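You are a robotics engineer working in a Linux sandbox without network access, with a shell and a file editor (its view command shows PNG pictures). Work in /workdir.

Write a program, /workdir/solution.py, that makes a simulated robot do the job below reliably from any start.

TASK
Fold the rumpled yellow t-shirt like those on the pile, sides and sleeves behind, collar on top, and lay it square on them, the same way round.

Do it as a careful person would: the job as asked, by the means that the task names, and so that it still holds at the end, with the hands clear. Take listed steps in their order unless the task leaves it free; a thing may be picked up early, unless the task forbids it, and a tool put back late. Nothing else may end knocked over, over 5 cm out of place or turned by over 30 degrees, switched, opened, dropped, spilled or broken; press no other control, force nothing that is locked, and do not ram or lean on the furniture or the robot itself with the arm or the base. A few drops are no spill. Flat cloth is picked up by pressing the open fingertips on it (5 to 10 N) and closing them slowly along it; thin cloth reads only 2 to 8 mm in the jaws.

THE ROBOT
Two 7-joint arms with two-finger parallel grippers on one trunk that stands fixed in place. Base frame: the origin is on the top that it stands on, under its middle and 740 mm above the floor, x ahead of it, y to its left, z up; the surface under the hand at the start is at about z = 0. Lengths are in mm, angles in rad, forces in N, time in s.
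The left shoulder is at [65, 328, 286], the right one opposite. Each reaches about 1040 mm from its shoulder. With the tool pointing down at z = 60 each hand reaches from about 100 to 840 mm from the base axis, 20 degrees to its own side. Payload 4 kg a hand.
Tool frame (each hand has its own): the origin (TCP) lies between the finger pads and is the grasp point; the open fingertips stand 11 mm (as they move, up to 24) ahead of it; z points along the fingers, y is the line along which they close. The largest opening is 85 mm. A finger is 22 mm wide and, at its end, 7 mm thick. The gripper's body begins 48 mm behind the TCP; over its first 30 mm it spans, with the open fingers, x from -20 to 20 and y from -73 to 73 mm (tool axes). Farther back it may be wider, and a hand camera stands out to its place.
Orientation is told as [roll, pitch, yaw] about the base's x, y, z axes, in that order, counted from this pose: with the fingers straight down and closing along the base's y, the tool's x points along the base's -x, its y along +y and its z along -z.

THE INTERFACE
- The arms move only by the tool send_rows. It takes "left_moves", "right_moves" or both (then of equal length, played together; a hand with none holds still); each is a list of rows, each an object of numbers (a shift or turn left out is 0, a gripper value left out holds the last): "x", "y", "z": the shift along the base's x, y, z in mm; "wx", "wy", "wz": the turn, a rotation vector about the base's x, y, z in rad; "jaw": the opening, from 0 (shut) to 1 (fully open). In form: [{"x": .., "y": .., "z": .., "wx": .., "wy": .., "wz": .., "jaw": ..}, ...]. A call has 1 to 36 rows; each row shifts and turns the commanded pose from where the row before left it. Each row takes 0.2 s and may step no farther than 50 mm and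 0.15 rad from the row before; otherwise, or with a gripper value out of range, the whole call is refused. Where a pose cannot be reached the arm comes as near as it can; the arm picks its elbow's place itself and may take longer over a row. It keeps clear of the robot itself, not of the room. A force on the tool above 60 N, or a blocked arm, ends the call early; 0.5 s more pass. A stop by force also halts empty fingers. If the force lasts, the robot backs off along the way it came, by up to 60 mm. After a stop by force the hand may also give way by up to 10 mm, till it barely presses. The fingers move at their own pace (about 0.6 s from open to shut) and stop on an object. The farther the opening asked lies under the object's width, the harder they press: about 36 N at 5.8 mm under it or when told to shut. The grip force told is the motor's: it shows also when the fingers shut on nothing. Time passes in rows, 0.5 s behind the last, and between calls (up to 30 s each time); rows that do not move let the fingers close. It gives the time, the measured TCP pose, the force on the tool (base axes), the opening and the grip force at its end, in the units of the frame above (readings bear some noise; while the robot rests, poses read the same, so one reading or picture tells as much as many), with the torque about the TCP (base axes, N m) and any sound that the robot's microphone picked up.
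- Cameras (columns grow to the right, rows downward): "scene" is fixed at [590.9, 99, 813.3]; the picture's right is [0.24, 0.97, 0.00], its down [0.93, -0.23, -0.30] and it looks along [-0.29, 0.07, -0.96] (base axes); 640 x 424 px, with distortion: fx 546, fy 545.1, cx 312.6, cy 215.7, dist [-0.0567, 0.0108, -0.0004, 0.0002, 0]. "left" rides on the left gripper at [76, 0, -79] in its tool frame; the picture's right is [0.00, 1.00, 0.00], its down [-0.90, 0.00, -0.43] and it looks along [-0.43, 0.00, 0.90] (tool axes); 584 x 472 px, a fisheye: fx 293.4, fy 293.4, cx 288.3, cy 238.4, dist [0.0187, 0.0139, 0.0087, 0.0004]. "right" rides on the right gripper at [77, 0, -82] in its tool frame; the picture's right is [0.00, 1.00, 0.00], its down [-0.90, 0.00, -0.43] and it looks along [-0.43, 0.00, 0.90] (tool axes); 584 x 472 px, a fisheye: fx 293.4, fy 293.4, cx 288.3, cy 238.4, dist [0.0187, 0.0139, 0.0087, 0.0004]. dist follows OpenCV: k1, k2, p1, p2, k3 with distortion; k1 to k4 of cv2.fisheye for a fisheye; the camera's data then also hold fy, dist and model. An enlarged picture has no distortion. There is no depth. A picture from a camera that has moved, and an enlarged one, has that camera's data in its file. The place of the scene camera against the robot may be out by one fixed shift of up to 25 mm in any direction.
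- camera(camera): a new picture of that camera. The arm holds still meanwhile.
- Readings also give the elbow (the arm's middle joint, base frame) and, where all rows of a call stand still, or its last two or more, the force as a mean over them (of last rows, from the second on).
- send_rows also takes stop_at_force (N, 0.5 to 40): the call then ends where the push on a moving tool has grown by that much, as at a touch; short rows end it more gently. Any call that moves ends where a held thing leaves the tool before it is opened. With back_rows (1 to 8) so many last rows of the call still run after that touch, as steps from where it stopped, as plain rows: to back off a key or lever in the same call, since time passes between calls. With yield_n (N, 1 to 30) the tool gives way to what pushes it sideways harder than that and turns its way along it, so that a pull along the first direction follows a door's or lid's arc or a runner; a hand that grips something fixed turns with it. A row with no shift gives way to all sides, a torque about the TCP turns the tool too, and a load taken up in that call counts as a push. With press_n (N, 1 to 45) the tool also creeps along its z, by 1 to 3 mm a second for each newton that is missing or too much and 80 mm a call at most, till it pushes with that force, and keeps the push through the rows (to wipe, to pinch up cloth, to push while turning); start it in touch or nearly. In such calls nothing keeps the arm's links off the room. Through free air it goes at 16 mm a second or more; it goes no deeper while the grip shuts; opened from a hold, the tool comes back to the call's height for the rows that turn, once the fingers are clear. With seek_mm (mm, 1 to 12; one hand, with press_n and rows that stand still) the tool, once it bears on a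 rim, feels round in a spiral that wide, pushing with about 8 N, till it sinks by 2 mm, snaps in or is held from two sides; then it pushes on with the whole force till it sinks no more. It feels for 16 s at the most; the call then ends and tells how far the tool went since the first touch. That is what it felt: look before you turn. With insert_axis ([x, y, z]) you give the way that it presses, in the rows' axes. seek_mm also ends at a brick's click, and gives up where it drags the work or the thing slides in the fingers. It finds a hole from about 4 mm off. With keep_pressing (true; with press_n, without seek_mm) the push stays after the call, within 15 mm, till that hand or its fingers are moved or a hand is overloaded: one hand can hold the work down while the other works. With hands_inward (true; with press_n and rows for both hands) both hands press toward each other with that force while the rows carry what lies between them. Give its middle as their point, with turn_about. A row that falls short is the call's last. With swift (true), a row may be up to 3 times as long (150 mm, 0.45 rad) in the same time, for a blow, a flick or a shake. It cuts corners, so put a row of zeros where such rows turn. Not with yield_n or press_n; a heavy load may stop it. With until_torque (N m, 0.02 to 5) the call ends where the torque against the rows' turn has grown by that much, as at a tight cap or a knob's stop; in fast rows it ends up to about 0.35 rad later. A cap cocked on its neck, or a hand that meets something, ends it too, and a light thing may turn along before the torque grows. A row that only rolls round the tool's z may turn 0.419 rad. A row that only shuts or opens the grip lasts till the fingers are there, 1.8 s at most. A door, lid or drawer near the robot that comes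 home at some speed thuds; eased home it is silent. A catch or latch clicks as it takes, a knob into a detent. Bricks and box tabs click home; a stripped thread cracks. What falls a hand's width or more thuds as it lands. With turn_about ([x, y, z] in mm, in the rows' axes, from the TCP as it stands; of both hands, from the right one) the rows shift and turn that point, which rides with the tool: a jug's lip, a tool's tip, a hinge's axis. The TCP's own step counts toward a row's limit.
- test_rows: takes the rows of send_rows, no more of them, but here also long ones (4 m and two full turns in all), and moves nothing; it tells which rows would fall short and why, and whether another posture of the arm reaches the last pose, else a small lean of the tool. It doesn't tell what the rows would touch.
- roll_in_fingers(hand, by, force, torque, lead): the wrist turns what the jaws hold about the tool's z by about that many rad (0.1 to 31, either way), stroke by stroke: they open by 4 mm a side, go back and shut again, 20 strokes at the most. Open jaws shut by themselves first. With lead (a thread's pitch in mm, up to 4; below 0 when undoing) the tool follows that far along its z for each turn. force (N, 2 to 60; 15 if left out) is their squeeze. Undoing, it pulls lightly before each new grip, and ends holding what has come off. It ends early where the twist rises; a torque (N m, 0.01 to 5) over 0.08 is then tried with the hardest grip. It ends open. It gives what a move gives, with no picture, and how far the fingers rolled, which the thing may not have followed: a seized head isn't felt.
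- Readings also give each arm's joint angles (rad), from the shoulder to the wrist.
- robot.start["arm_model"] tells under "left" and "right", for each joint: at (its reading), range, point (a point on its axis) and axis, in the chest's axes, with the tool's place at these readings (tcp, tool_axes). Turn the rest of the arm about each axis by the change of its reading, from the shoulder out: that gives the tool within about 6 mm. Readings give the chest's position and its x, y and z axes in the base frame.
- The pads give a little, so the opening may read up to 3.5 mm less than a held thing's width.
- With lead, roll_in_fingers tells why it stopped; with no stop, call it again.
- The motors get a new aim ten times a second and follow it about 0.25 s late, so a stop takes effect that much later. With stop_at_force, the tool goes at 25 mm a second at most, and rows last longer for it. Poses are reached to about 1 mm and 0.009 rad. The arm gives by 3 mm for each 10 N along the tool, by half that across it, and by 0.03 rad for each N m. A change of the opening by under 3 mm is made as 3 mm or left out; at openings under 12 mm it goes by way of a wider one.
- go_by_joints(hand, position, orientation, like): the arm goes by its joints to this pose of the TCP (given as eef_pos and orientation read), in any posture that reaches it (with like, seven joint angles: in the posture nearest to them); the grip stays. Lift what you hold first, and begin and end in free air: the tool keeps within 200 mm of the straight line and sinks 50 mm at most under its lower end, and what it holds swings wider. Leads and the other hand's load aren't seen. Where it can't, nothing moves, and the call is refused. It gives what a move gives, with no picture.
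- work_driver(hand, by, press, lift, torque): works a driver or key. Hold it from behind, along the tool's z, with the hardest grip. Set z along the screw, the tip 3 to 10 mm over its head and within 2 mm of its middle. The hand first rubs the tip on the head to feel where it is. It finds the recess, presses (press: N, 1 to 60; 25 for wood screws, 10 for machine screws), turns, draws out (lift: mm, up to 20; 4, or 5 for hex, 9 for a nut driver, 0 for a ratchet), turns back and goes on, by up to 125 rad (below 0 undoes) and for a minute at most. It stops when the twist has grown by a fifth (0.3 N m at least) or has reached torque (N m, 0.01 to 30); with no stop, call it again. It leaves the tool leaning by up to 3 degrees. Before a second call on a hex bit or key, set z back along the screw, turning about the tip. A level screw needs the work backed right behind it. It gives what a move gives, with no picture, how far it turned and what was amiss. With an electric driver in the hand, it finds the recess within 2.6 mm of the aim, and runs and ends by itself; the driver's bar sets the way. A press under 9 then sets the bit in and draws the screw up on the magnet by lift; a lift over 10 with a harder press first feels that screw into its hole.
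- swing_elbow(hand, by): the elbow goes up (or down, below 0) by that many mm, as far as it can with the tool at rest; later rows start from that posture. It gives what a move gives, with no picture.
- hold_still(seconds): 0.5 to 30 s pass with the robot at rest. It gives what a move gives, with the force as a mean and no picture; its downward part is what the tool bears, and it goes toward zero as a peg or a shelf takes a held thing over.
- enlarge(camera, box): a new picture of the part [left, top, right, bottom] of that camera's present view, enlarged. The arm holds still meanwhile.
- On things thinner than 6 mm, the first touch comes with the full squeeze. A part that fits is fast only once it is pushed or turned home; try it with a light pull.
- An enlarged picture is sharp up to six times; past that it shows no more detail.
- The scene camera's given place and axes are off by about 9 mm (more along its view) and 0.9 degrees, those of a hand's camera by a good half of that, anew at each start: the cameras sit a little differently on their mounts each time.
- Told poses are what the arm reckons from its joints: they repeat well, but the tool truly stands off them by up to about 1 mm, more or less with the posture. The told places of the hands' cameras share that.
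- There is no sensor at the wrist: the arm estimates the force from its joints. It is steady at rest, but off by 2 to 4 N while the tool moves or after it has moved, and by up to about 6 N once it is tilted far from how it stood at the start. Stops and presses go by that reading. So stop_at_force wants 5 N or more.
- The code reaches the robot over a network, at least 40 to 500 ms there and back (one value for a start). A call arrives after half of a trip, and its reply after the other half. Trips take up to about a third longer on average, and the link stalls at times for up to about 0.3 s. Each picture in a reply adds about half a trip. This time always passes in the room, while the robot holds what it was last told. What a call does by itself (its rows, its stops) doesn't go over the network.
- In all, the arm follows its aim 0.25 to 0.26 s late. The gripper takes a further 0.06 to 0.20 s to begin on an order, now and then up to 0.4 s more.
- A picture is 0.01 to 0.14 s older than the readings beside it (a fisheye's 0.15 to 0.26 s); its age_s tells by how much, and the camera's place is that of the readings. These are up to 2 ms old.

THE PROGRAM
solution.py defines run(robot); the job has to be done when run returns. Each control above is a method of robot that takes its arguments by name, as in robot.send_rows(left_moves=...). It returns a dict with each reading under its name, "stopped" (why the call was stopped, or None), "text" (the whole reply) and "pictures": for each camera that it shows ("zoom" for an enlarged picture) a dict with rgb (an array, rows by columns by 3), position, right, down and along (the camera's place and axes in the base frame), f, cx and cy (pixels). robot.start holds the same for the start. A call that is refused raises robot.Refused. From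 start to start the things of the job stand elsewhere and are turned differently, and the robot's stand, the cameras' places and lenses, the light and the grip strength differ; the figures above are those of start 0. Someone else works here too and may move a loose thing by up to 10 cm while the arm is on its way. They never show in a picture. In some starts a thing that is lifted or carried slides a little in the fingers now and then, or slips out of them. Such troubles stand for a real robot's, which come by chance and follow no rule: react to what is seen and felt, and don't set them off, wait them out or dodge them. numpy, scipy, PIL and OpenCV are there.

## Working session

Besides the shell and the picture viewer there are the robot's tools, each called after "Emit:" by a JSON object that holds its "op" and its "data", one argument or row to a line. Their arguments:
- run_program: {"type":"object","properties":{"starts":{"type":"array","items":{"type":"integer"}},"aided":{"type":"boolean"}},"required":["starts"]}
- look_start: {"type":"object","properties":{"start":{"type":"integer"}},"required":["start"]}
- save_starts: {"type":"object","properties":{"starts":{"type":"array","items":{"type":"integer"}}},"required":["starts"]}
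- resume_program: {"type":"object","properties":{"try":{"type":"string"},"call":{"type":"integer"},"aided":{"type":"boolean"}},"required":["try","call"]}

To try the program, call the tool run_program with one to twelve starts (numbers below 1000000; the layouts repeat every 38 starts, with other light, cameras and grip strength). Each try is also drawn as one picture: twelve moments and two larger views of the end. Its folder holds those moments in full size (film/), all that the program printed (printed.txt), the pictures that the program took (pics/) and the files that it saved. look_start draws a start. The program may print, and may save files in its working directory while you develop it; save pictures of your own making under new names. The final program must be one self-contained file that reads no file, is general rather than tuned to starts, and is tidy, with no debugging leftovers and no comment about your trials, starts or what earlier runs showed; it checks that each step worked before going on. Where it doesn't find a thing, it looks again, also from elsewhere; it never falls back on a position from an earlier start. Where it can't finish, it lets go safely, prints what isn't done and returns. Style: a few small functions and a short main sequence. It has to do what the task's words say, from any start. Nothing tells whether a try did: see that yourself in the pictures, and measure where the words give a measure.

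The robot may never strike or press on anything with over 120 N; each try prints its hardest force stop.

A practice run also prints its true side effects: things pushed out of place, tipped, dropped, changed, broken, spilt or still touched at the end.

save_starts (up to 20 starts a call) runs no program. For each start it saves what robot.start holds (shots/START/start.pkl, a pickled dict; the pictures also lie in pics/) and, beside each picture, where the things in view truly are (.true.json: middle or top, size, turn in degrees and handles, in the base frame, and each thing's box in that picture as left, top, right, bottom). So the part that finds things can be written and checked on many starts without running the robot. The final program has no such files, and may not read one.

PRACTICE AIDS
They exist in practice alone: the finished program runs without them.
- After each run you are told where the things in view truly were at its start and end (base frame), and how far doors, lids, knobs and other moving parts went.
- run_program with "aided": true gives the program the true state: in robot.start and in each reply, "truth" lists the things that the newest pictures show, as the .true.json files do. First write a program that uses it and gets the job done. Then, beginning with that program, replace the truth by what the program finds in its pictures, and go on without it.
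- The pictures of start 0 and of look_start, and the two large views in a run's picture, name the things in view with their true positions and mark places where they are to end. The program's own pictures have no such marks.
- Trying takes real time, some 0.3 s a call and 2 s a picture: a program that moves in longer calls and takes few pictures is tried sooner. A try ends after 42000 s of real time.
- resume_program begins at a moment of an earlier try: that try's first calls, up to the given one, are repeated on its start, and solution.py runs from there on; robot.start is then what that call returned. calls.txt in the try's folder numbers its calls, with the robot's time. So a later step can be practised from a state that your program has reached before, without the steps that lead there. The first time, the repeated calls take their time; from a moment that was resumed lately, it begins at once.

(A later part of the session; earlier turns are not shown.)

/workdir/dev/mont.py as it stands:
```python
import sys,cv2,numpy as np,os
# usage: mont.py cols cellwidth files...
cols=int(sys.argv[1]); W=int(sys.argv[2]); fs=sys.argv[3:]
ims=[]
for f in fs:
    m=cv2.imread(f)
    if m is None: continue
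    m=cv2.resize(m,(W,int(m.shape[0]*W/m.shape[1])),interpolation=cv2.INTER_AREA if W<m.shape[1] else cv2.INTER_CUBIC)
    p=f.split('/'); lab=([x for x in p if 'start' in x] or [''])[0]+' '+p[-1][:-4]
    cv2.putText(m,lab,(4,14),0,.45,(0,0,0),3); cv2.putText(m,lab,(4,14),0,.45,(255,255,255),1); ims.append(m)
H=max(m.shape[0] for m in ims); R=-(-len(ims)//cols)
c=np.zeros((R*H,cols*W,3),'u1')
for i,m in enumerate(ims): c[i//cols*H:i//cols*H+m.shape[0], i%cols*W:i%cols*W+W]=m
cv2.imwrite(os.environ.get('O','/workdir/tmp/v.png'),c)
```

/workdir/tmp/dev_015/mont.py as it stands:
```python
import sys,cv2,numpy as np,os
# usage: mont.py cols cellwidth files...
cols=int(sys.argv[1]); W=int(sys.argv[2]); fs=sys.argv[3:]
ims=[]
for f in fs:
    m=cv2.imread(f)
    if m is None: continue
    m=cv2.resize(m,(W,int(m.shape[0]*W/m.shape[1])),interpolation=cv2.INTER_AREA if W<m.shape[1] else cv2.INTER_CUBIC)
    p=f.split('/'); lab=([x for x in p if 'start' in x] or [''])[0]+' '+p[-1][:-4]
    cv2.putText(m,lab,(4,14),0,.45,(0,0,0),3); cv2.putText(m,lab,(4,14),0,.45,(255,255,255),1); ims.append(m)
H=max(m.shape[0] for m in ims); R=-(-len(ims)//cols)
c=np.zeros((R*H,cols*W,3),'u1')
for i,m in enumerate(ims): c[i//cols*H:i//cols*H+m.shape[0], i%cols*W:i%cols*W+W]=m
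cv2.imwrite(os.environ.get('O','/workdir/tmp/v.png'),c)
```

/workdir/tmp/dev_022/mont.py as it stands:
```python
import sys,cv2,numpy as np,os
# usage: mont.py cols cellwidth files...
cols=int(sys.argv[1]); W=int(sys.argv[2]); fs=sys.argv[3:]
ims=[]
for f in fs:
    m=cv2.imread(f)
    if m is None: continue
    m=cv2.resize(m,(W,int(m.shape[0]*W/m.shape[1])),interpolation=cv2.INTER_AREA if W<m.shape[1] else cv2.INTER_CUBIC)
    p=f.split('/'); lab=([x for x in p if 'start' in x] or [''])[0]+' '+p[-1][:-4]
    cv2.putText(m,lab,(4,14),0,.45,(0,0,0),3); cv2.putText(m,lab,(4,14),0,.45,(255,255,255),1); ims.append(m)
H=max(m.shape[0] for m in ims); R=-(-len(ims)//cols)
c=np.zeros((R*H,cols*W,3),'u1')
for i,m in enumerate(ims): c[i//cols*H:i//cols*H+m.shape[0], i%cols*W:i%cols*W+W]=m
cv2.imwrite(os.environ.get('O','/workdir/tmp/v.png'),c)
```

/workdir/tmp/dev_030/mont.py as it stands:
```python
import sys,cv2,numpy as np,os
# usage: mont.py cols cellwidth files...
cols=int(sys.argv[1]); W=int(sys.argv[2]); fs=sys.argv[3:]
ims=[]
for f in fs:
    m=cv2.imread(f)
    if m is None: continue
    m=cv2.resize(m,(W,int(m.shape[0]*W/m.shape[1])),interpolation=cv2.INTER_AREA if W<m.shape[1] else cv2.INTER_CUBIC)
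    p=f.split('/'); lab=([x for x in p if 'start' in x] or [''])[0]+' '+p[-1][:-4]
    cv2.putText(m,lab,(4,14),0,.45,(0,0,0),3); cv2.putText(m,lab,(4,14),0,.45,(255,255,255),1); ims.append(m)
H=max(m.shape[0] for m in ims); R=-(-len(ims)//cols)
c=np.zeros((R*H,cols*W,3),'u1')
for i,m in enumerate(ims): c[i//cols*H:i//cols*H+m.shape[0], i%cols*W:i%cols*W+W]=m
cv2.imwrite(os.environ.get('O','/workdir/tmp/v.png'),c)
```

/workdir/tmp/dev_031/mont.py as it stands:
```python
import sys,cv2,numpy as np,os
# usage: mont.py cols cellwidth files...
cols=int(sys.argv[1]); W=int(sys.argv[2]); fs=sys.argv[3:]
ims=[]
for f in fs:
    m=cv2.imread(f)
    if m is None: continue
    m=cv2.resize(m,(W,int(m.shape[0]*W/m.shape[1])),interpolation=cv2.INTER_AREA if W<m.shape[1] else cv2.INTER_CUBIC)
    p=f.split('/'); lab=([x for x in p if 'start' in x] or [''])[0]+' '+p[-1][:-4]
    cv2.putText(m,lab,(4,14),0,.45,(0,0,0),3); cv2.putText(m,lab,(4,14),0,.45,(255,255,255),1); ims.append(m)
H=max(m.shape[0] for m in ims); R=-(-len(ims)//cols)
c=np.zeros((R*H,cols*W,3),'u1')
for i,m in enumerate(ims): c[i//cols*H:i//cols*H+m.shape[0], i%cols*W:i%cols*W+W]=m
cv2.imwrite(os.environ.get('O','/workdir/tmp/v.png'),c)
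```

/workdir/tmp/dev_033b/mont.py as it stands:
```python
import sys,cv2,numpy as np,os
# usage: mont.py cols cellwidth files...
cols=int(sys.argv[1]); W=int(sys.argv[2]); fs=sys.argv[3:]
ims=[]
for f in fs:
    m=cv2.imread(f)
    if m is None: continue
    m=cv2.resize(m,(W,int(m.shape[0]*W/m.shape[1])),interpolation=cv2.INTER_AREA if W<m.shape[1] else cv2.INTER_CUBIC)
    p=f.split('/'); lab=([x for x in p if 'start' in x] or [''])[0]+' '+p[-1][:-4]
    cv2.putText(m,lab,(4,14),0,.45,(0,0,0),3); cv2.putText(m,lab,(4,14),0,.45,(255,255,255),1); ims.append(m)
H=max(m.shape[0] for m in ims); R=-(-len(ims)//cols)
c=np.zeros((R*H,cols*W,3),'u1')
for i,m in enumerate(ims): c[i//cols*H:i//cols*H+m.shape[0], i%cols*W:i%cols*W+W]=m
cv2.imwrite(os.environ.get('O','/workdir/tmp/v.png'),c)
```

View /workdir/tmp/v.png

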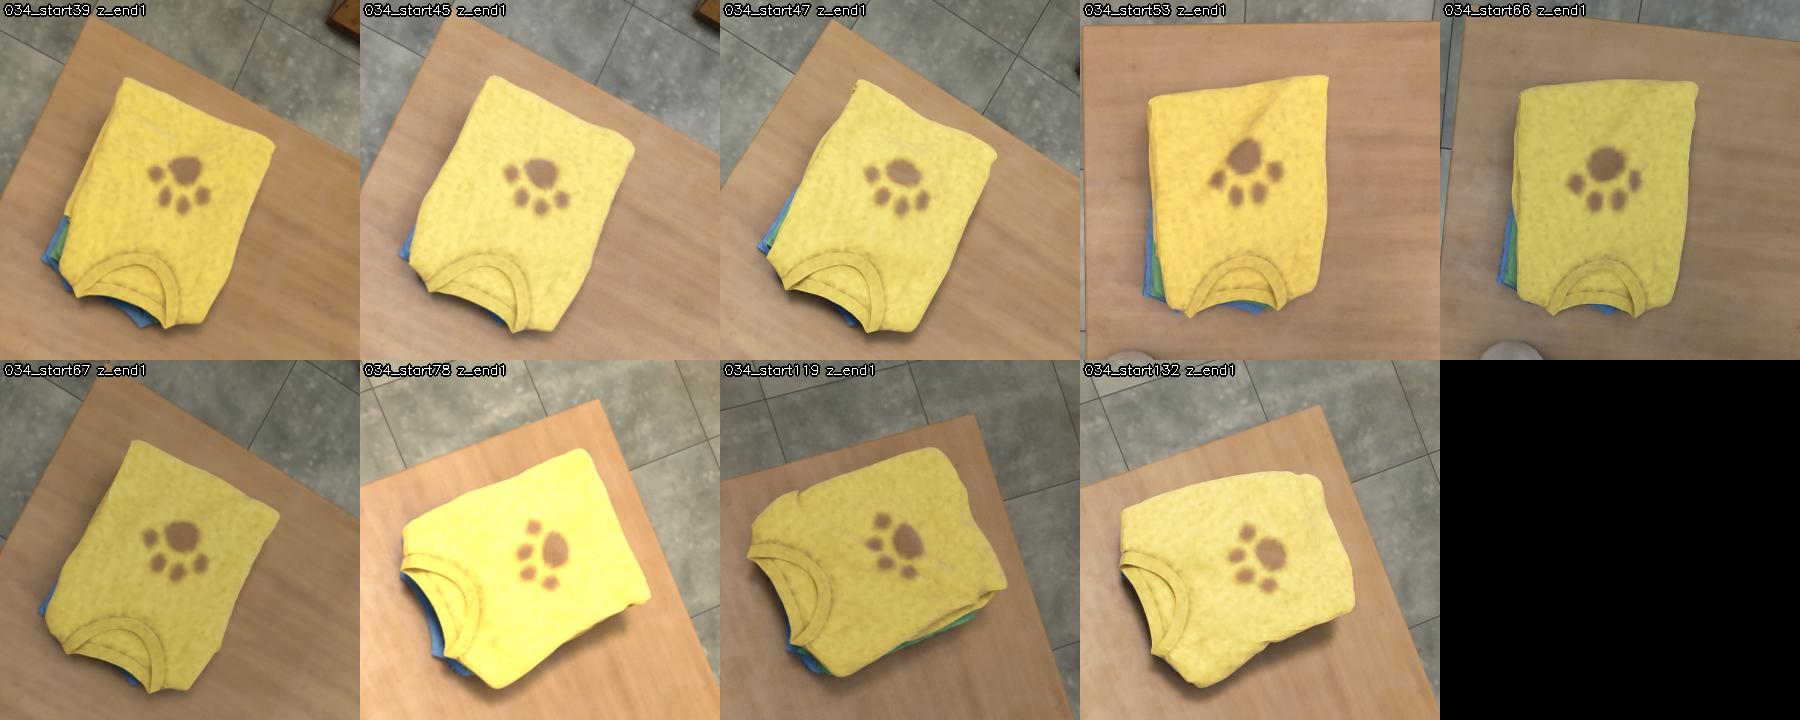

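```bash
cd /workdir; sed -n 105,135p runs/034_start89/log.txt | cut -c1-520; grep -E '^(place|costs|hem|track|side|edges|flat)' runs/034_start89/log.txt | head -24 | cut -c1-260; python3 dev/mont.py 6 300 $(ls runs/034_start89/d*.png | head -12) $(ls runs/034_start132/d*.png | tail -9) $(ls runs/034_start119/d*.png | tail -8)
```

```text
edges [[-63.0, 13.0], [-73.0, 90.0], [-91.0, 90.0], [-98.0, 79.0], [0.0, 0.0], [0.0, 0.0], [0.0, 0.0]] [8.95, 244.73] -102.32 91.22
  travel[15] t=281.9 r=1716 l:[610, 76, 344] F[2, 2, -1] w85.2 q-0.2,-0.4 r:[580, -321, 386] F[0, 3, -1] w85.2 q0.7,-0.1
pile [881.14, -189.89] 185.28 225.63 36.0 92.86
carry 12.37 0.37 242.63 181.79
track stack 12.37 left: [388.64, 37.15, 8.84, -1.14, 0.17, -0.45, 0.0] -> [829.38, -293.92, 60.0, 0.13, 1.15, -0.36, 0.0] right: [427.99, -69.62, 8.12, 1.92, 0.13, -0.37, 0.0] -> [943.03, -288.24, 60.0, 3.19, 0.62, 0.63, 0.0]
  travel[13] t=287.6 r=1724 l:[390, 379, 400] F[1, 2, 1] w85.2 q-0.0,0.2 r:[390, -379, 400] F[0, 2, -1] w85.2 q0.7,0.2
  travel[36] t=300.1 r=1735 l:[385, 48, 130] F[1, 2, 2] w42.8 q-1.2,2.6 r:[424, -60, 130] F[0, -2, 0] w42.8 q-0.1,-2.3
  travel[1] t=301.1 r=1735 l:[385, 48, 130] F[1, 1, 2] w42.8 q-1.2,2.6 r:[424, -60, 130] F[0, -2, 0] w42.8 q-0.1,-2.3
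  pinch[3] t=303.0 r=1742 l:[384, 47, 30] F[-1, 1, 1] w42.8 q-1.0,1.9 r:[425, -61, 32] F[0, -1, 8] w43.2 q-0.1,-2.4
  pinch[9] t=307.5 r=1829 l:[387, 45, 27] F[0, 2, 7] w7.6 q-1.0,1.9 r:[425, -60, 34] F[-2, -3, 8] w1.6 q-0.1,-2.4
  follow[36] t=314.2 r=1939 l:[747, -58, 285] F[3, 2, 1] w6.4 q-0.8,1.9 r:[863, -80, 284] F[2, 3, 1] w0.0 q-0.8,-0.3 stopped in row 27 (right hand): the held thing left the tool; the commanded pose is now the measured one
TROUBLE the cloth slipped from the fingers
  let_go[2] t=315.9 r=1963 l:[747, -58, 285] F[3, 2, 2] w6.4 q-0.8,1.9 r:[841, -102, 309] F[0, 4, 2] w28.1 q-0.9,-0.3
  let_go[2] t=317.2 r=1978 l:[747, -58, 285] F[3, 2, 2] w6.4 q-0.8,1.9 r:[841, -116, 400] F[-1, 4, 1] w28.1 q-0.8,-0.3
  travel[36] t=325.1 r=2078 l:[550, 56, 464] F[0, 3, 1] w5.2 q-0.5,-0.6 r:[390, -380, 399] F[1, -1, 0] w85.2 q-0.9,0.1
  travel[1] t=326.0 r=2089 l:[550, 56, 464] F[1, 3, 1] w5.2 q-0.5,-0.6 r:[390, -380, 399] F[1, -1, 0] w85.2 q-0.9,0.1
  put_down[9] t=328.6 r=2115 l:[419, -13, 84] F[2, 2, 2] w5.2 q-0.5,-1.1 r:[390, -380, 399] F[1, -1, 0] w85.2 q-0.9,0.1
  let_go[2] t=330.3 r=2133 l:[419, -13, 125] F[0, 1, 0] w28.4 q-0.5,-1.1 r:[390, -380, 399] F[1, -1, 0] w85.2 q-0.9,0.1
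  let_go[2] t=331.4 r=2140 l:[418, 2, 215] F[1, 3, -2] w28.4 q-0.5,-1.0 r:[390, -380, 399] F[1, 0, 0] w85.2 q-0.9,0.1
  travel[13] t=334.7 r=2142 l:[391, 380, 399] F[0, 2, 0] w85.2 q-0.3,0.1 r:[390, -380, 400] F[0, 0, -2] w85.2 q-0.9,0.1
  travel[10] t=342.6 r=2148 l:[245, 177, 424] F[1, 1, 1] w85.2 q-0.2,-0.1 r:[184, -284, 428] F[2, 2, 0] w85.2 q0.0,-0.0
  travel[9] t=345.9 r=2153 l:[245, 237, 421] F[-1, 2, 0] w85.2 q-0.1,-0.0 r:[253, -225, 421] F[1, 2, 0] w85.2 q-0.1,-0.1
   TRUE fold_and_stack name=yellow t-shirt centre=[431.0, 10.0, 32.0] corners=[[343.0, -39.0, 28.0], [521.0, -53.0, 8.0], [540.0, 21.0, 19.0], [341.0, 29.0, 35.0]] top_z=88.0 own_corners=[[491.0, 40.0, 22.0], [450.0, 85.0, 2.0], [476.0, 0.0, 4.0], [469.0, 24.0, 46.0]] lies_open=0.16 neck=[518.0, -33.0, 12.0]
hem 0 [435.94, -5.55, -149.69] [0.0, 0.0] 89.45
hem 0 [435.94, -5.55, -149.69] [0.0, 0.0] 89.45
tips [[376.66, -11.09], [510.89, -0.47]] [[-0.76, -0.66], [0.91, 0.42]] right left
  travel[27] t=352.8 r=2160 l:[533, 10, 129] F[2, -1, 1] w47.2 q-0.3,0.4 r:[359, -26, 129] F[2, 2, -1] w47.2 q-0.2,1.4
  pinch[3] t=354.3 r=2172 l:[531, 9, 30] F[1, 0, 5] w47.6 q-0.2,0.4 r:[362, -23, 34] F[1, 2, 11] w49.6 q-0.2,1.3
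  pinch[16] t=358.2 r=2231 l:[514, 0, 31] F[4, 3, 7] w6.8 q-0.2,0.3 r:[373, -14, 34] F[-2, -2, 8] w3.2 q-0.2,1.3
  follow[3] t=359.7 r=2251 l:[508, -1, 128] F[1, 0, -2] w6.4 q-0.3,0.4 r:[377, -12, 127] F[-1, 1, 0] w3.6 q-0.3,1.3
  lift_taut[2] t=363.0 r=2282 l:[570, 3, 128] F[-8, 1, 0] w6.8 q-0.3,0.5 r:[317, -16, 131] F[8, 2, 0] w3.6 q-0.3,1.2
place [612.75, 83.85, -153.38] room 0.0 total 15.25
costs [0.05, 0.24, 0.24, 2.52, 12.2]
hem 0 [0.0, 0.0, 0.0] [0.0, 0.0] 632.0
hem 0 [0.0, 0.0, 0.0] [0.0, 0.0] 632.0
place [477.91, 29.64, 167.54] room 0.0 total 0.03
hem 0.95 [445.5, 59.08, 172.51] [-157.64, 157.83] 223.34
hemcost 0.02
track lay_out 0.02 right: [404.72, -83.98, 5.0, 3.79, 0.0, 0.0, 0.0] -> [664.26, -50.09, 8.0, 4.39, -0.13, -0.07, 0.0] left: [444.01, 198.96, 5.0, 2.22, 0.0, 0.0, 0.0] -> [536.2, 205.25, 8.0, 2.82, -0.18, -0.09, 0.0]
hem 0.97 [623.45, 86.77, -153.01] [-158.67, 156.95] 433.17
flat [622.97, 89.17, -152.16] [-159.98, 158.91] [0.98, 421.7] 434.66
side -1.0 [[44.22, -124.12], [348.16, -153.85]] [[44.22, -60.23], [348.16, -36.48]]
track fold 0.03 left: [525.88, 178.24, 5.0, 3.63, 0.0, 0.0, 0.0] -> [555.73, 121.76, 10.0, 3.63, -0.19, 0.35, 0.0] right: [243.27, 62.52, 5.0, 3.88, 0.0, 0.0, 0.0] -> [298.11, -41.25, 20.0, 3.88, -0.19, 0.35, 0.0]
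edges [[-79.0, 147.0], [-84.0, 161.0], [-90.0, 158.0], [-92.0, 158.0], [-90.0, 202.0], [-90.0, 193.0], [-86.0, 173.0]] [3.6, 430.2] -92.25 202.92
side 1.0 [[40.73, 125.07], [353.95, 159.9]] [[40.73, 59.26], [353.95, 30.43]]
track fold 0.0 left: [653.27, -36.8, 5.0, 3.62, 0.0, 0.0, 0.0] -> [622.96, 21.62, 10.0, 3.62, 0.18, -0.36, 0.0] right: [391.28, -211.96, 5.0, 3.39, 0.0, 0.0, 0.0] -> [331.66, -97.03, 20.0, 3.39, 0.18, -0.36, 0.0]
edges [[-82.0, 71.0], [-85.0, 83.0], [-89.0, 89.0], [-92.0, 92.0], [-90.0, 90.0], [-91.0, 91.0], [-88.0, 88.0]] [1.75, 427.42] -92.11 92.87
track fold 2.16 left: [566.32, 133.21, 5.0, -0.78, 0.0, 0.0, 0.0] -> [273.85, -27.27, 26.0, -0.78, 0.35, 0.19, 0.0] right: [614.9, 24.9, 5.0, 2.07, 0.0, 0.0, 0.0] -> [330.78, -131.0, 26.0, 2.07, 0.23, 0.1, 0.0]
side 1.0 [[40.01, 97.16]] [[40.01, 72.16]]
track fold 0.0 right: [437.66, -115.7, 5.0, 3.64, 0.0, 0.0, 0.0] -> [425.63, -93.78, 20.0, 3.64, 0.19, -0.35, 0.0]
edges [[-63.0, 13.0], [-73.0, 90.0], [-91.0, 90.0], [-98.0, 79.0], [0.0, 0.0], [0.0, 0.0], [0.0, 0.0]] [8.95, 244.73] -102.32 91.22
track stack 12.37 left: [388.64, 37.15, 8.84, -1.14, 0.17, -0.45, 0.0] -> [829.38, -293.92, 60.0, 0.13, 1.15, -0.36, 0.0] right: [427.99, -69.62, 8.12, 1.92, 0.13, -0.37, 0.0] -> [943.03, -288.24, 60.0, 3.19, 0.62, 0.63, 0.0]
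hem 0 [435.94, -5.55, -149.69] [0.0, 0.0] 89.45
hem 0 [435.94, -5.55, -149.69] [0.0, 0.0] 89.45
hem 0 [435.94, -5.55, -149.69] [0.0, 0.0] 88.4
```

View /workdir/tmp/v.png

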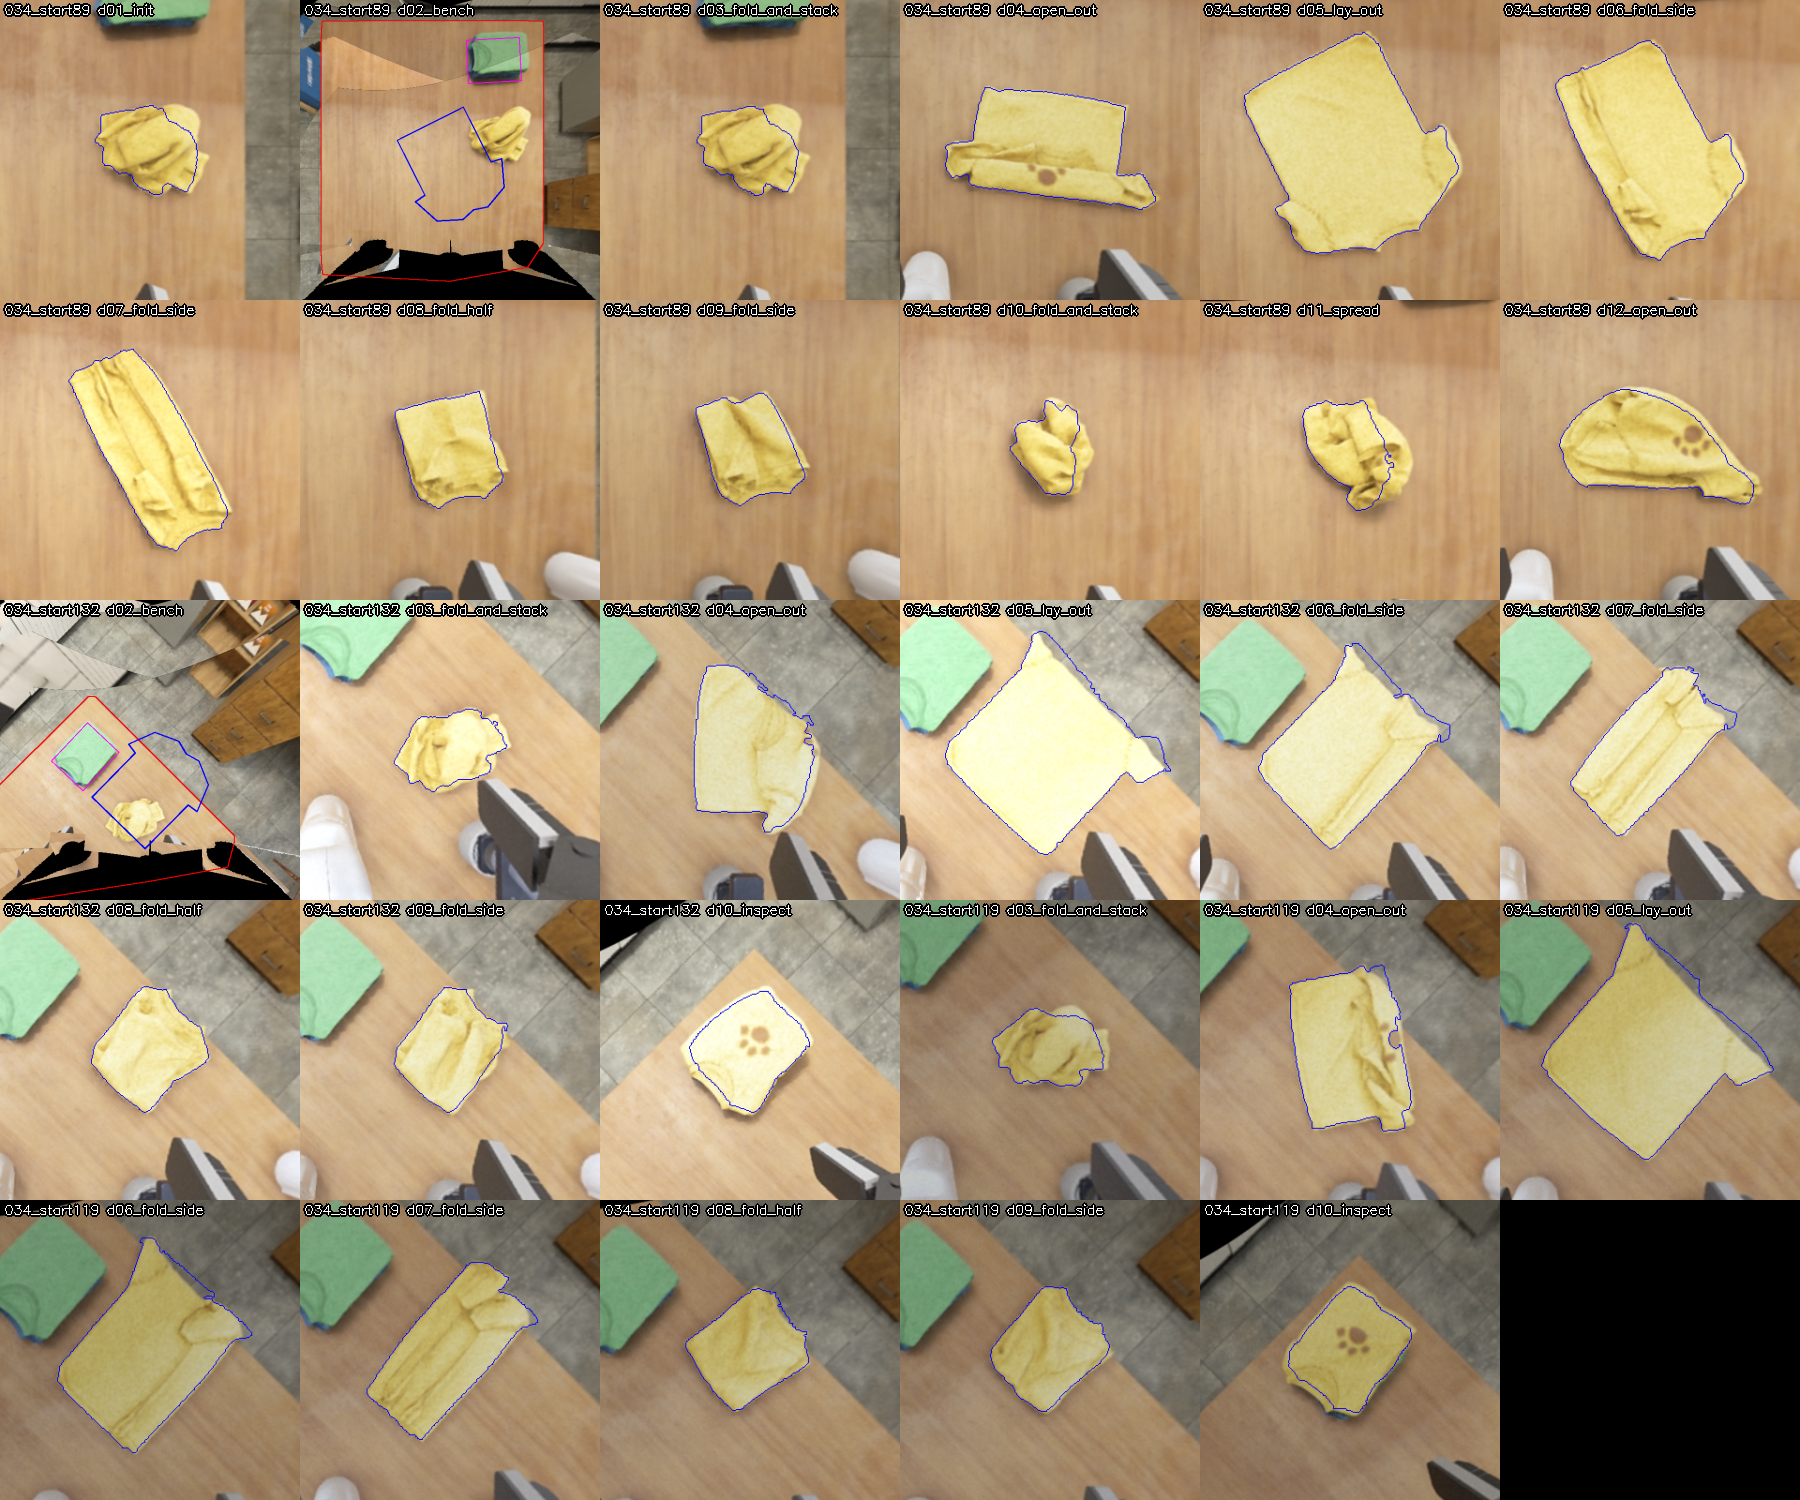

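```bash
cd /workdir; for d in runs/03[0134]_*; do awk -v d=$d '/^track stack/{f=1} f&&/pinch\[9\]/{match($0,/w[0-9.]+/); a=substr($0,RSTART,RLENGTH); s=substr($0,RSTART+RLENGTH); match(s,/w[0-9.]+/); printf "%s:%s,%s ", substr(d,15),a,substr(s,RSTART,RLENGTH); f=0}' $d/log.txt; done; echo; for s in 53 66; do grep -E '^(hem|way|print|tips|TROUBLE)' runs/034_start$s/log.txt | cut -c1-150; done; grep -h 'hold_up.*stopped' runs/034_*/log.txt | cut -c1-150;  ls runs/034_start89/film; python3 dev/mont.py 6 300 $(ls runs/034_start53/d*.png | sed -n 2,7p) $(ls runs/034_start66/d*.png | sed -n 2,7p) $(ls runs/034_start89/d*.png | sed -n 11,20p)
```

```text
43:w7.9,w9.7 48:w8.0,w7.6 51:w8.1,w6.7 54:w8.0,w8.0 56:w8.3,w5.2 57:w8.0,w7.2 58:w7.6,w8.0 59:w7.6,w7.6 61:w4.8,w7.7 68:w7.6,w7.6 69:w7.5,w7.5 71:w8.1,w7.2 38:w7.2,w8.0 43:w7.9,w7.9 43:w5.3,w6.8 44:w8.1,w8.1 49:w7.6,w8.0 50:w8.2,w7.6 56:w7.3,w4.7 58:w8.0,w7.6 65:w8.5,w8.1 75:w7.3,w4.0 81:w6.8,w6.8 81:w6.8,w4.7 94:w4.0,w4.0 1:w8.1,w7.2 40:w4.4,w8.5 43:w7.7,w7.9 52:w8.4,w6.8 56:w8.3,w8.1 58:w8.4,w7.6 60:w6.9,w6.9 63:w6.4,w8.3 75:w7.3,w6.9 94:w8.1,w6.4 119:w4.0,w7.3 132:w7.3,w4.7 39:w8.0,w8.0 45:w8.0,w8.0 47:w7.6,w6.8 53:w8.4,w7.8 66:w7.2,w8.0 67:w8.1,w8.4 78:w7.5,w7.5 89:w7.6,w1.6 
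hem 0 [0.0, 0.0, 0.0] [0.0, 0.0] 668.0
hem 0 [0.0, 0.0, 0.0] [0.0, 0.0] 668.0
tips [[635.68, 62.23], [460.56, 99.55]] [[0.72, -0.7], [-0.94, 0.33]] right left
way 0 None 413.89
hem 0.94 [375.81, -86.76, 88.51] [-135.4, 134.56] 210.62
hem 0.94 [375.81, -86.76, 88.51] [-135.4, 134.56] 210.62
tips [[540.33, 53.55], [192.25, 99.79]] [[0.99, -0.16], [-1.0, 0.02]] right left
way 1 False 445.74
hem 0.95 [558.19, -72.52, 6.0] [-139.93, 137.15] 254.26
hem 0.95 [558.19, -72.52, 6.0] [-139.93, 137.15] 254.26
tips [[731.29, -257.94], [769.66, 143.53]] [[0.2, -0.98], [-0.02, 1.0]] right left
way 1 False 447.64
hem 0.95 [517.22, -80.23, 4.5] [-156.34, 155.13] 294.13
hemcost 0.35
hem 0.97 [220.92, -35.86, 18.0] [-158.53, 158.95] 431.88
print 0.0
hem 0 [0.0, 0.0, 0.0] [0.0, 0.0] 579.72
hem 0 [0.0, 0.0, 0.0] [0.0, 0.0] 579.72
tips [[545.73, 211.13], [369.25, 166.21]] [[0.91, -0.42], [-0.98, -0.22]] left right
way 0 None 476.45
hem 0.94 [389.74, -122.55, 91.51] [-160.65, 159.14] 271.64
hemcost 6.97
hem 0.96 [212.61, -37.65, 16.5] [-158.95, 158.69] 434.88
print 1304.0
tips [[546.65, -109.1], [503.38, 198.2]] [[0.36, -0.93], [-0.12, 0.99]] right left
way 0 True 365.61
hem 0.93 [279.23, -137.28, 78.01] [-155.7, 155.51] 306.6
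hemcost 0.95
hem 0.95 [214.6, -47.07, 18.0] [-154.92, 156.36] 436.38
print 0.0
  hold_up[36] t=109.5 r=474 l:[450, 219, 400] F[1, -5, -1] w2.6 q-0.1,-0.3 r:[450, -222, 401] F[0, 3, 0] w3.3 q-0.9,-0.5 stopped in row 26 (right hand
  hold_up[35] t=120.7 r=511 l:[450, 225, 401] F[0, -3, -1] w2.9 q-0.5,-0.4 r:[450, -223, 400] F[0, 6, -4] w3.6 q-0.8,-0.5 stopped in row 27 (right han
  hold_up[35] t=107.5 r=498 l:[450, 224, 400] F[0, -5, 0] w2.8 q-0.3,-0.3 r:[450, -224, 400] F[0, 5, 1] w3.2 q-0.1,-0.3 stopped in row 27 (right hand)
  hold_up[36] t=128.6 r=550 l:[450, 216, 400] F[-3, -6, 0] w2.5 q0.4,-0.2 r:[450, -216, 400] F[1, 6, 0] w2.8 q-0.1,-0.3 stopped in row 25 (right hand)
  hold_up[33] t=183.4 r=1210 l:[450, 232, 400] F[0, -3, 0] w3.7 q-0.1,-0.3 r:[450, -233, 400] F[1, 4, 0] w4.0 q0.1,-0.2 stopped in row 29 (right hand)
  hold_up[22] t=222.5 r=1702 l:[449, 234, 402] F[-2, -5, -2] w3.7 q-0.0,-0.2 r:[450, -233, 401] F[1, 2, -1] w3.1 q0.1,-0.2 stopped in row 18 (left han
  hold_up[35] t=211.7 r=1402 l:[449, 193, 400] F[-1, -5, 1] w4.0 q0.0,-0.3 r:[449, -192, 399] F[0, 4, -2] w5.2 q0.6,-0.2 stopped in row 14 (left hand)
  hold_up[35] t=111.5 r=571 l:[450, 211, 400] F[-1, -5, 1] w2.7 q0.6,-0.2 r:[449, -212, 399] F[-1, 4, 1] w3.2 q-0.1,-0.3 stopped in row 22 (right hand
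  hold_up[35] t=113.5 r=458 l:[450, 207, 401] F[0, -6, 1] w3.3 q-0.3,-0.4 r:[449, -208, 400] F[1, 3, 1] w3.6 q-0.2,-0.3 stopped in row 20 (left hand):
  hold_up[36] t=118.6 r=514 l:[449, 226, 400] F[1, -3, 0] w4.0 q-0.0,-0.3 r:[450, -225, 400] F[0, 5, -1] w2.8 q-0.4,-0.3 stopped in row 30 (left hand)
  hold_up[2] t=368.3 r=2330 l:[452, 147, 401] F[0, 0, 0] w6.0 q-0.0,-0.4 r:[448, -146, 399] F[0, 2, -1] w0.0 q0.3,-0.4 stopped in row 1 (right hand): 
  hold_up[35] t=409.4 r=2656 l:[450, 210, 400] F[2, -2, 1] w2.8 q0.6,-0.1 r:[450, -209, 400] F[0, 3, 0] w6.4 q-0.3,-0.4 stopped in row 20 (right hand)
  hold_up[36] t=454.2 r=2940 l:[450, 205, 400] F[-1, -3, 2] w4.4 q0.5,-0.2 r:[449, -204, 400] F[1, 4, -3] w4.4 q0.2,-0.3 stopped in row 20 (left hand)
  hold_up[32] t=489.7 r=3176 l:[450, 224, 400] F[1, 0, 1] w3.2 q0.8,-0.1 r:[451, -225, 400] F[1, 2, -2] w4.0 q0.5,-0.1 stopped in row 23 (right hand):
  hold_up[1] t=534.1 r=3400 l:[449, 165, 400] F[0, -3, 2] w3.6 q0.4,-0.3 r:[450, -166, 400] F[1, 5, -2] w4.0 q0.1,-0.4 stopped in row 1 (right hand): 
  hold_up[1] t=577.5 r=3619 l:[450, 151, 400] F[2, -2, 1] w3.2 q-0.2,-0.5 r:[451, -149, 400] F[0, 3, 0] w4.4 q-0.2,-0.5 stopped in row 1 (right hand):
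00_0s.png
01_28s.png
02_58s.png
03_91s.png
04_119s.png
05_149s.png
06_199s.png
07_256s.png
08_325s.png
09_405s.png
10_499s.png
11_605s.png
```

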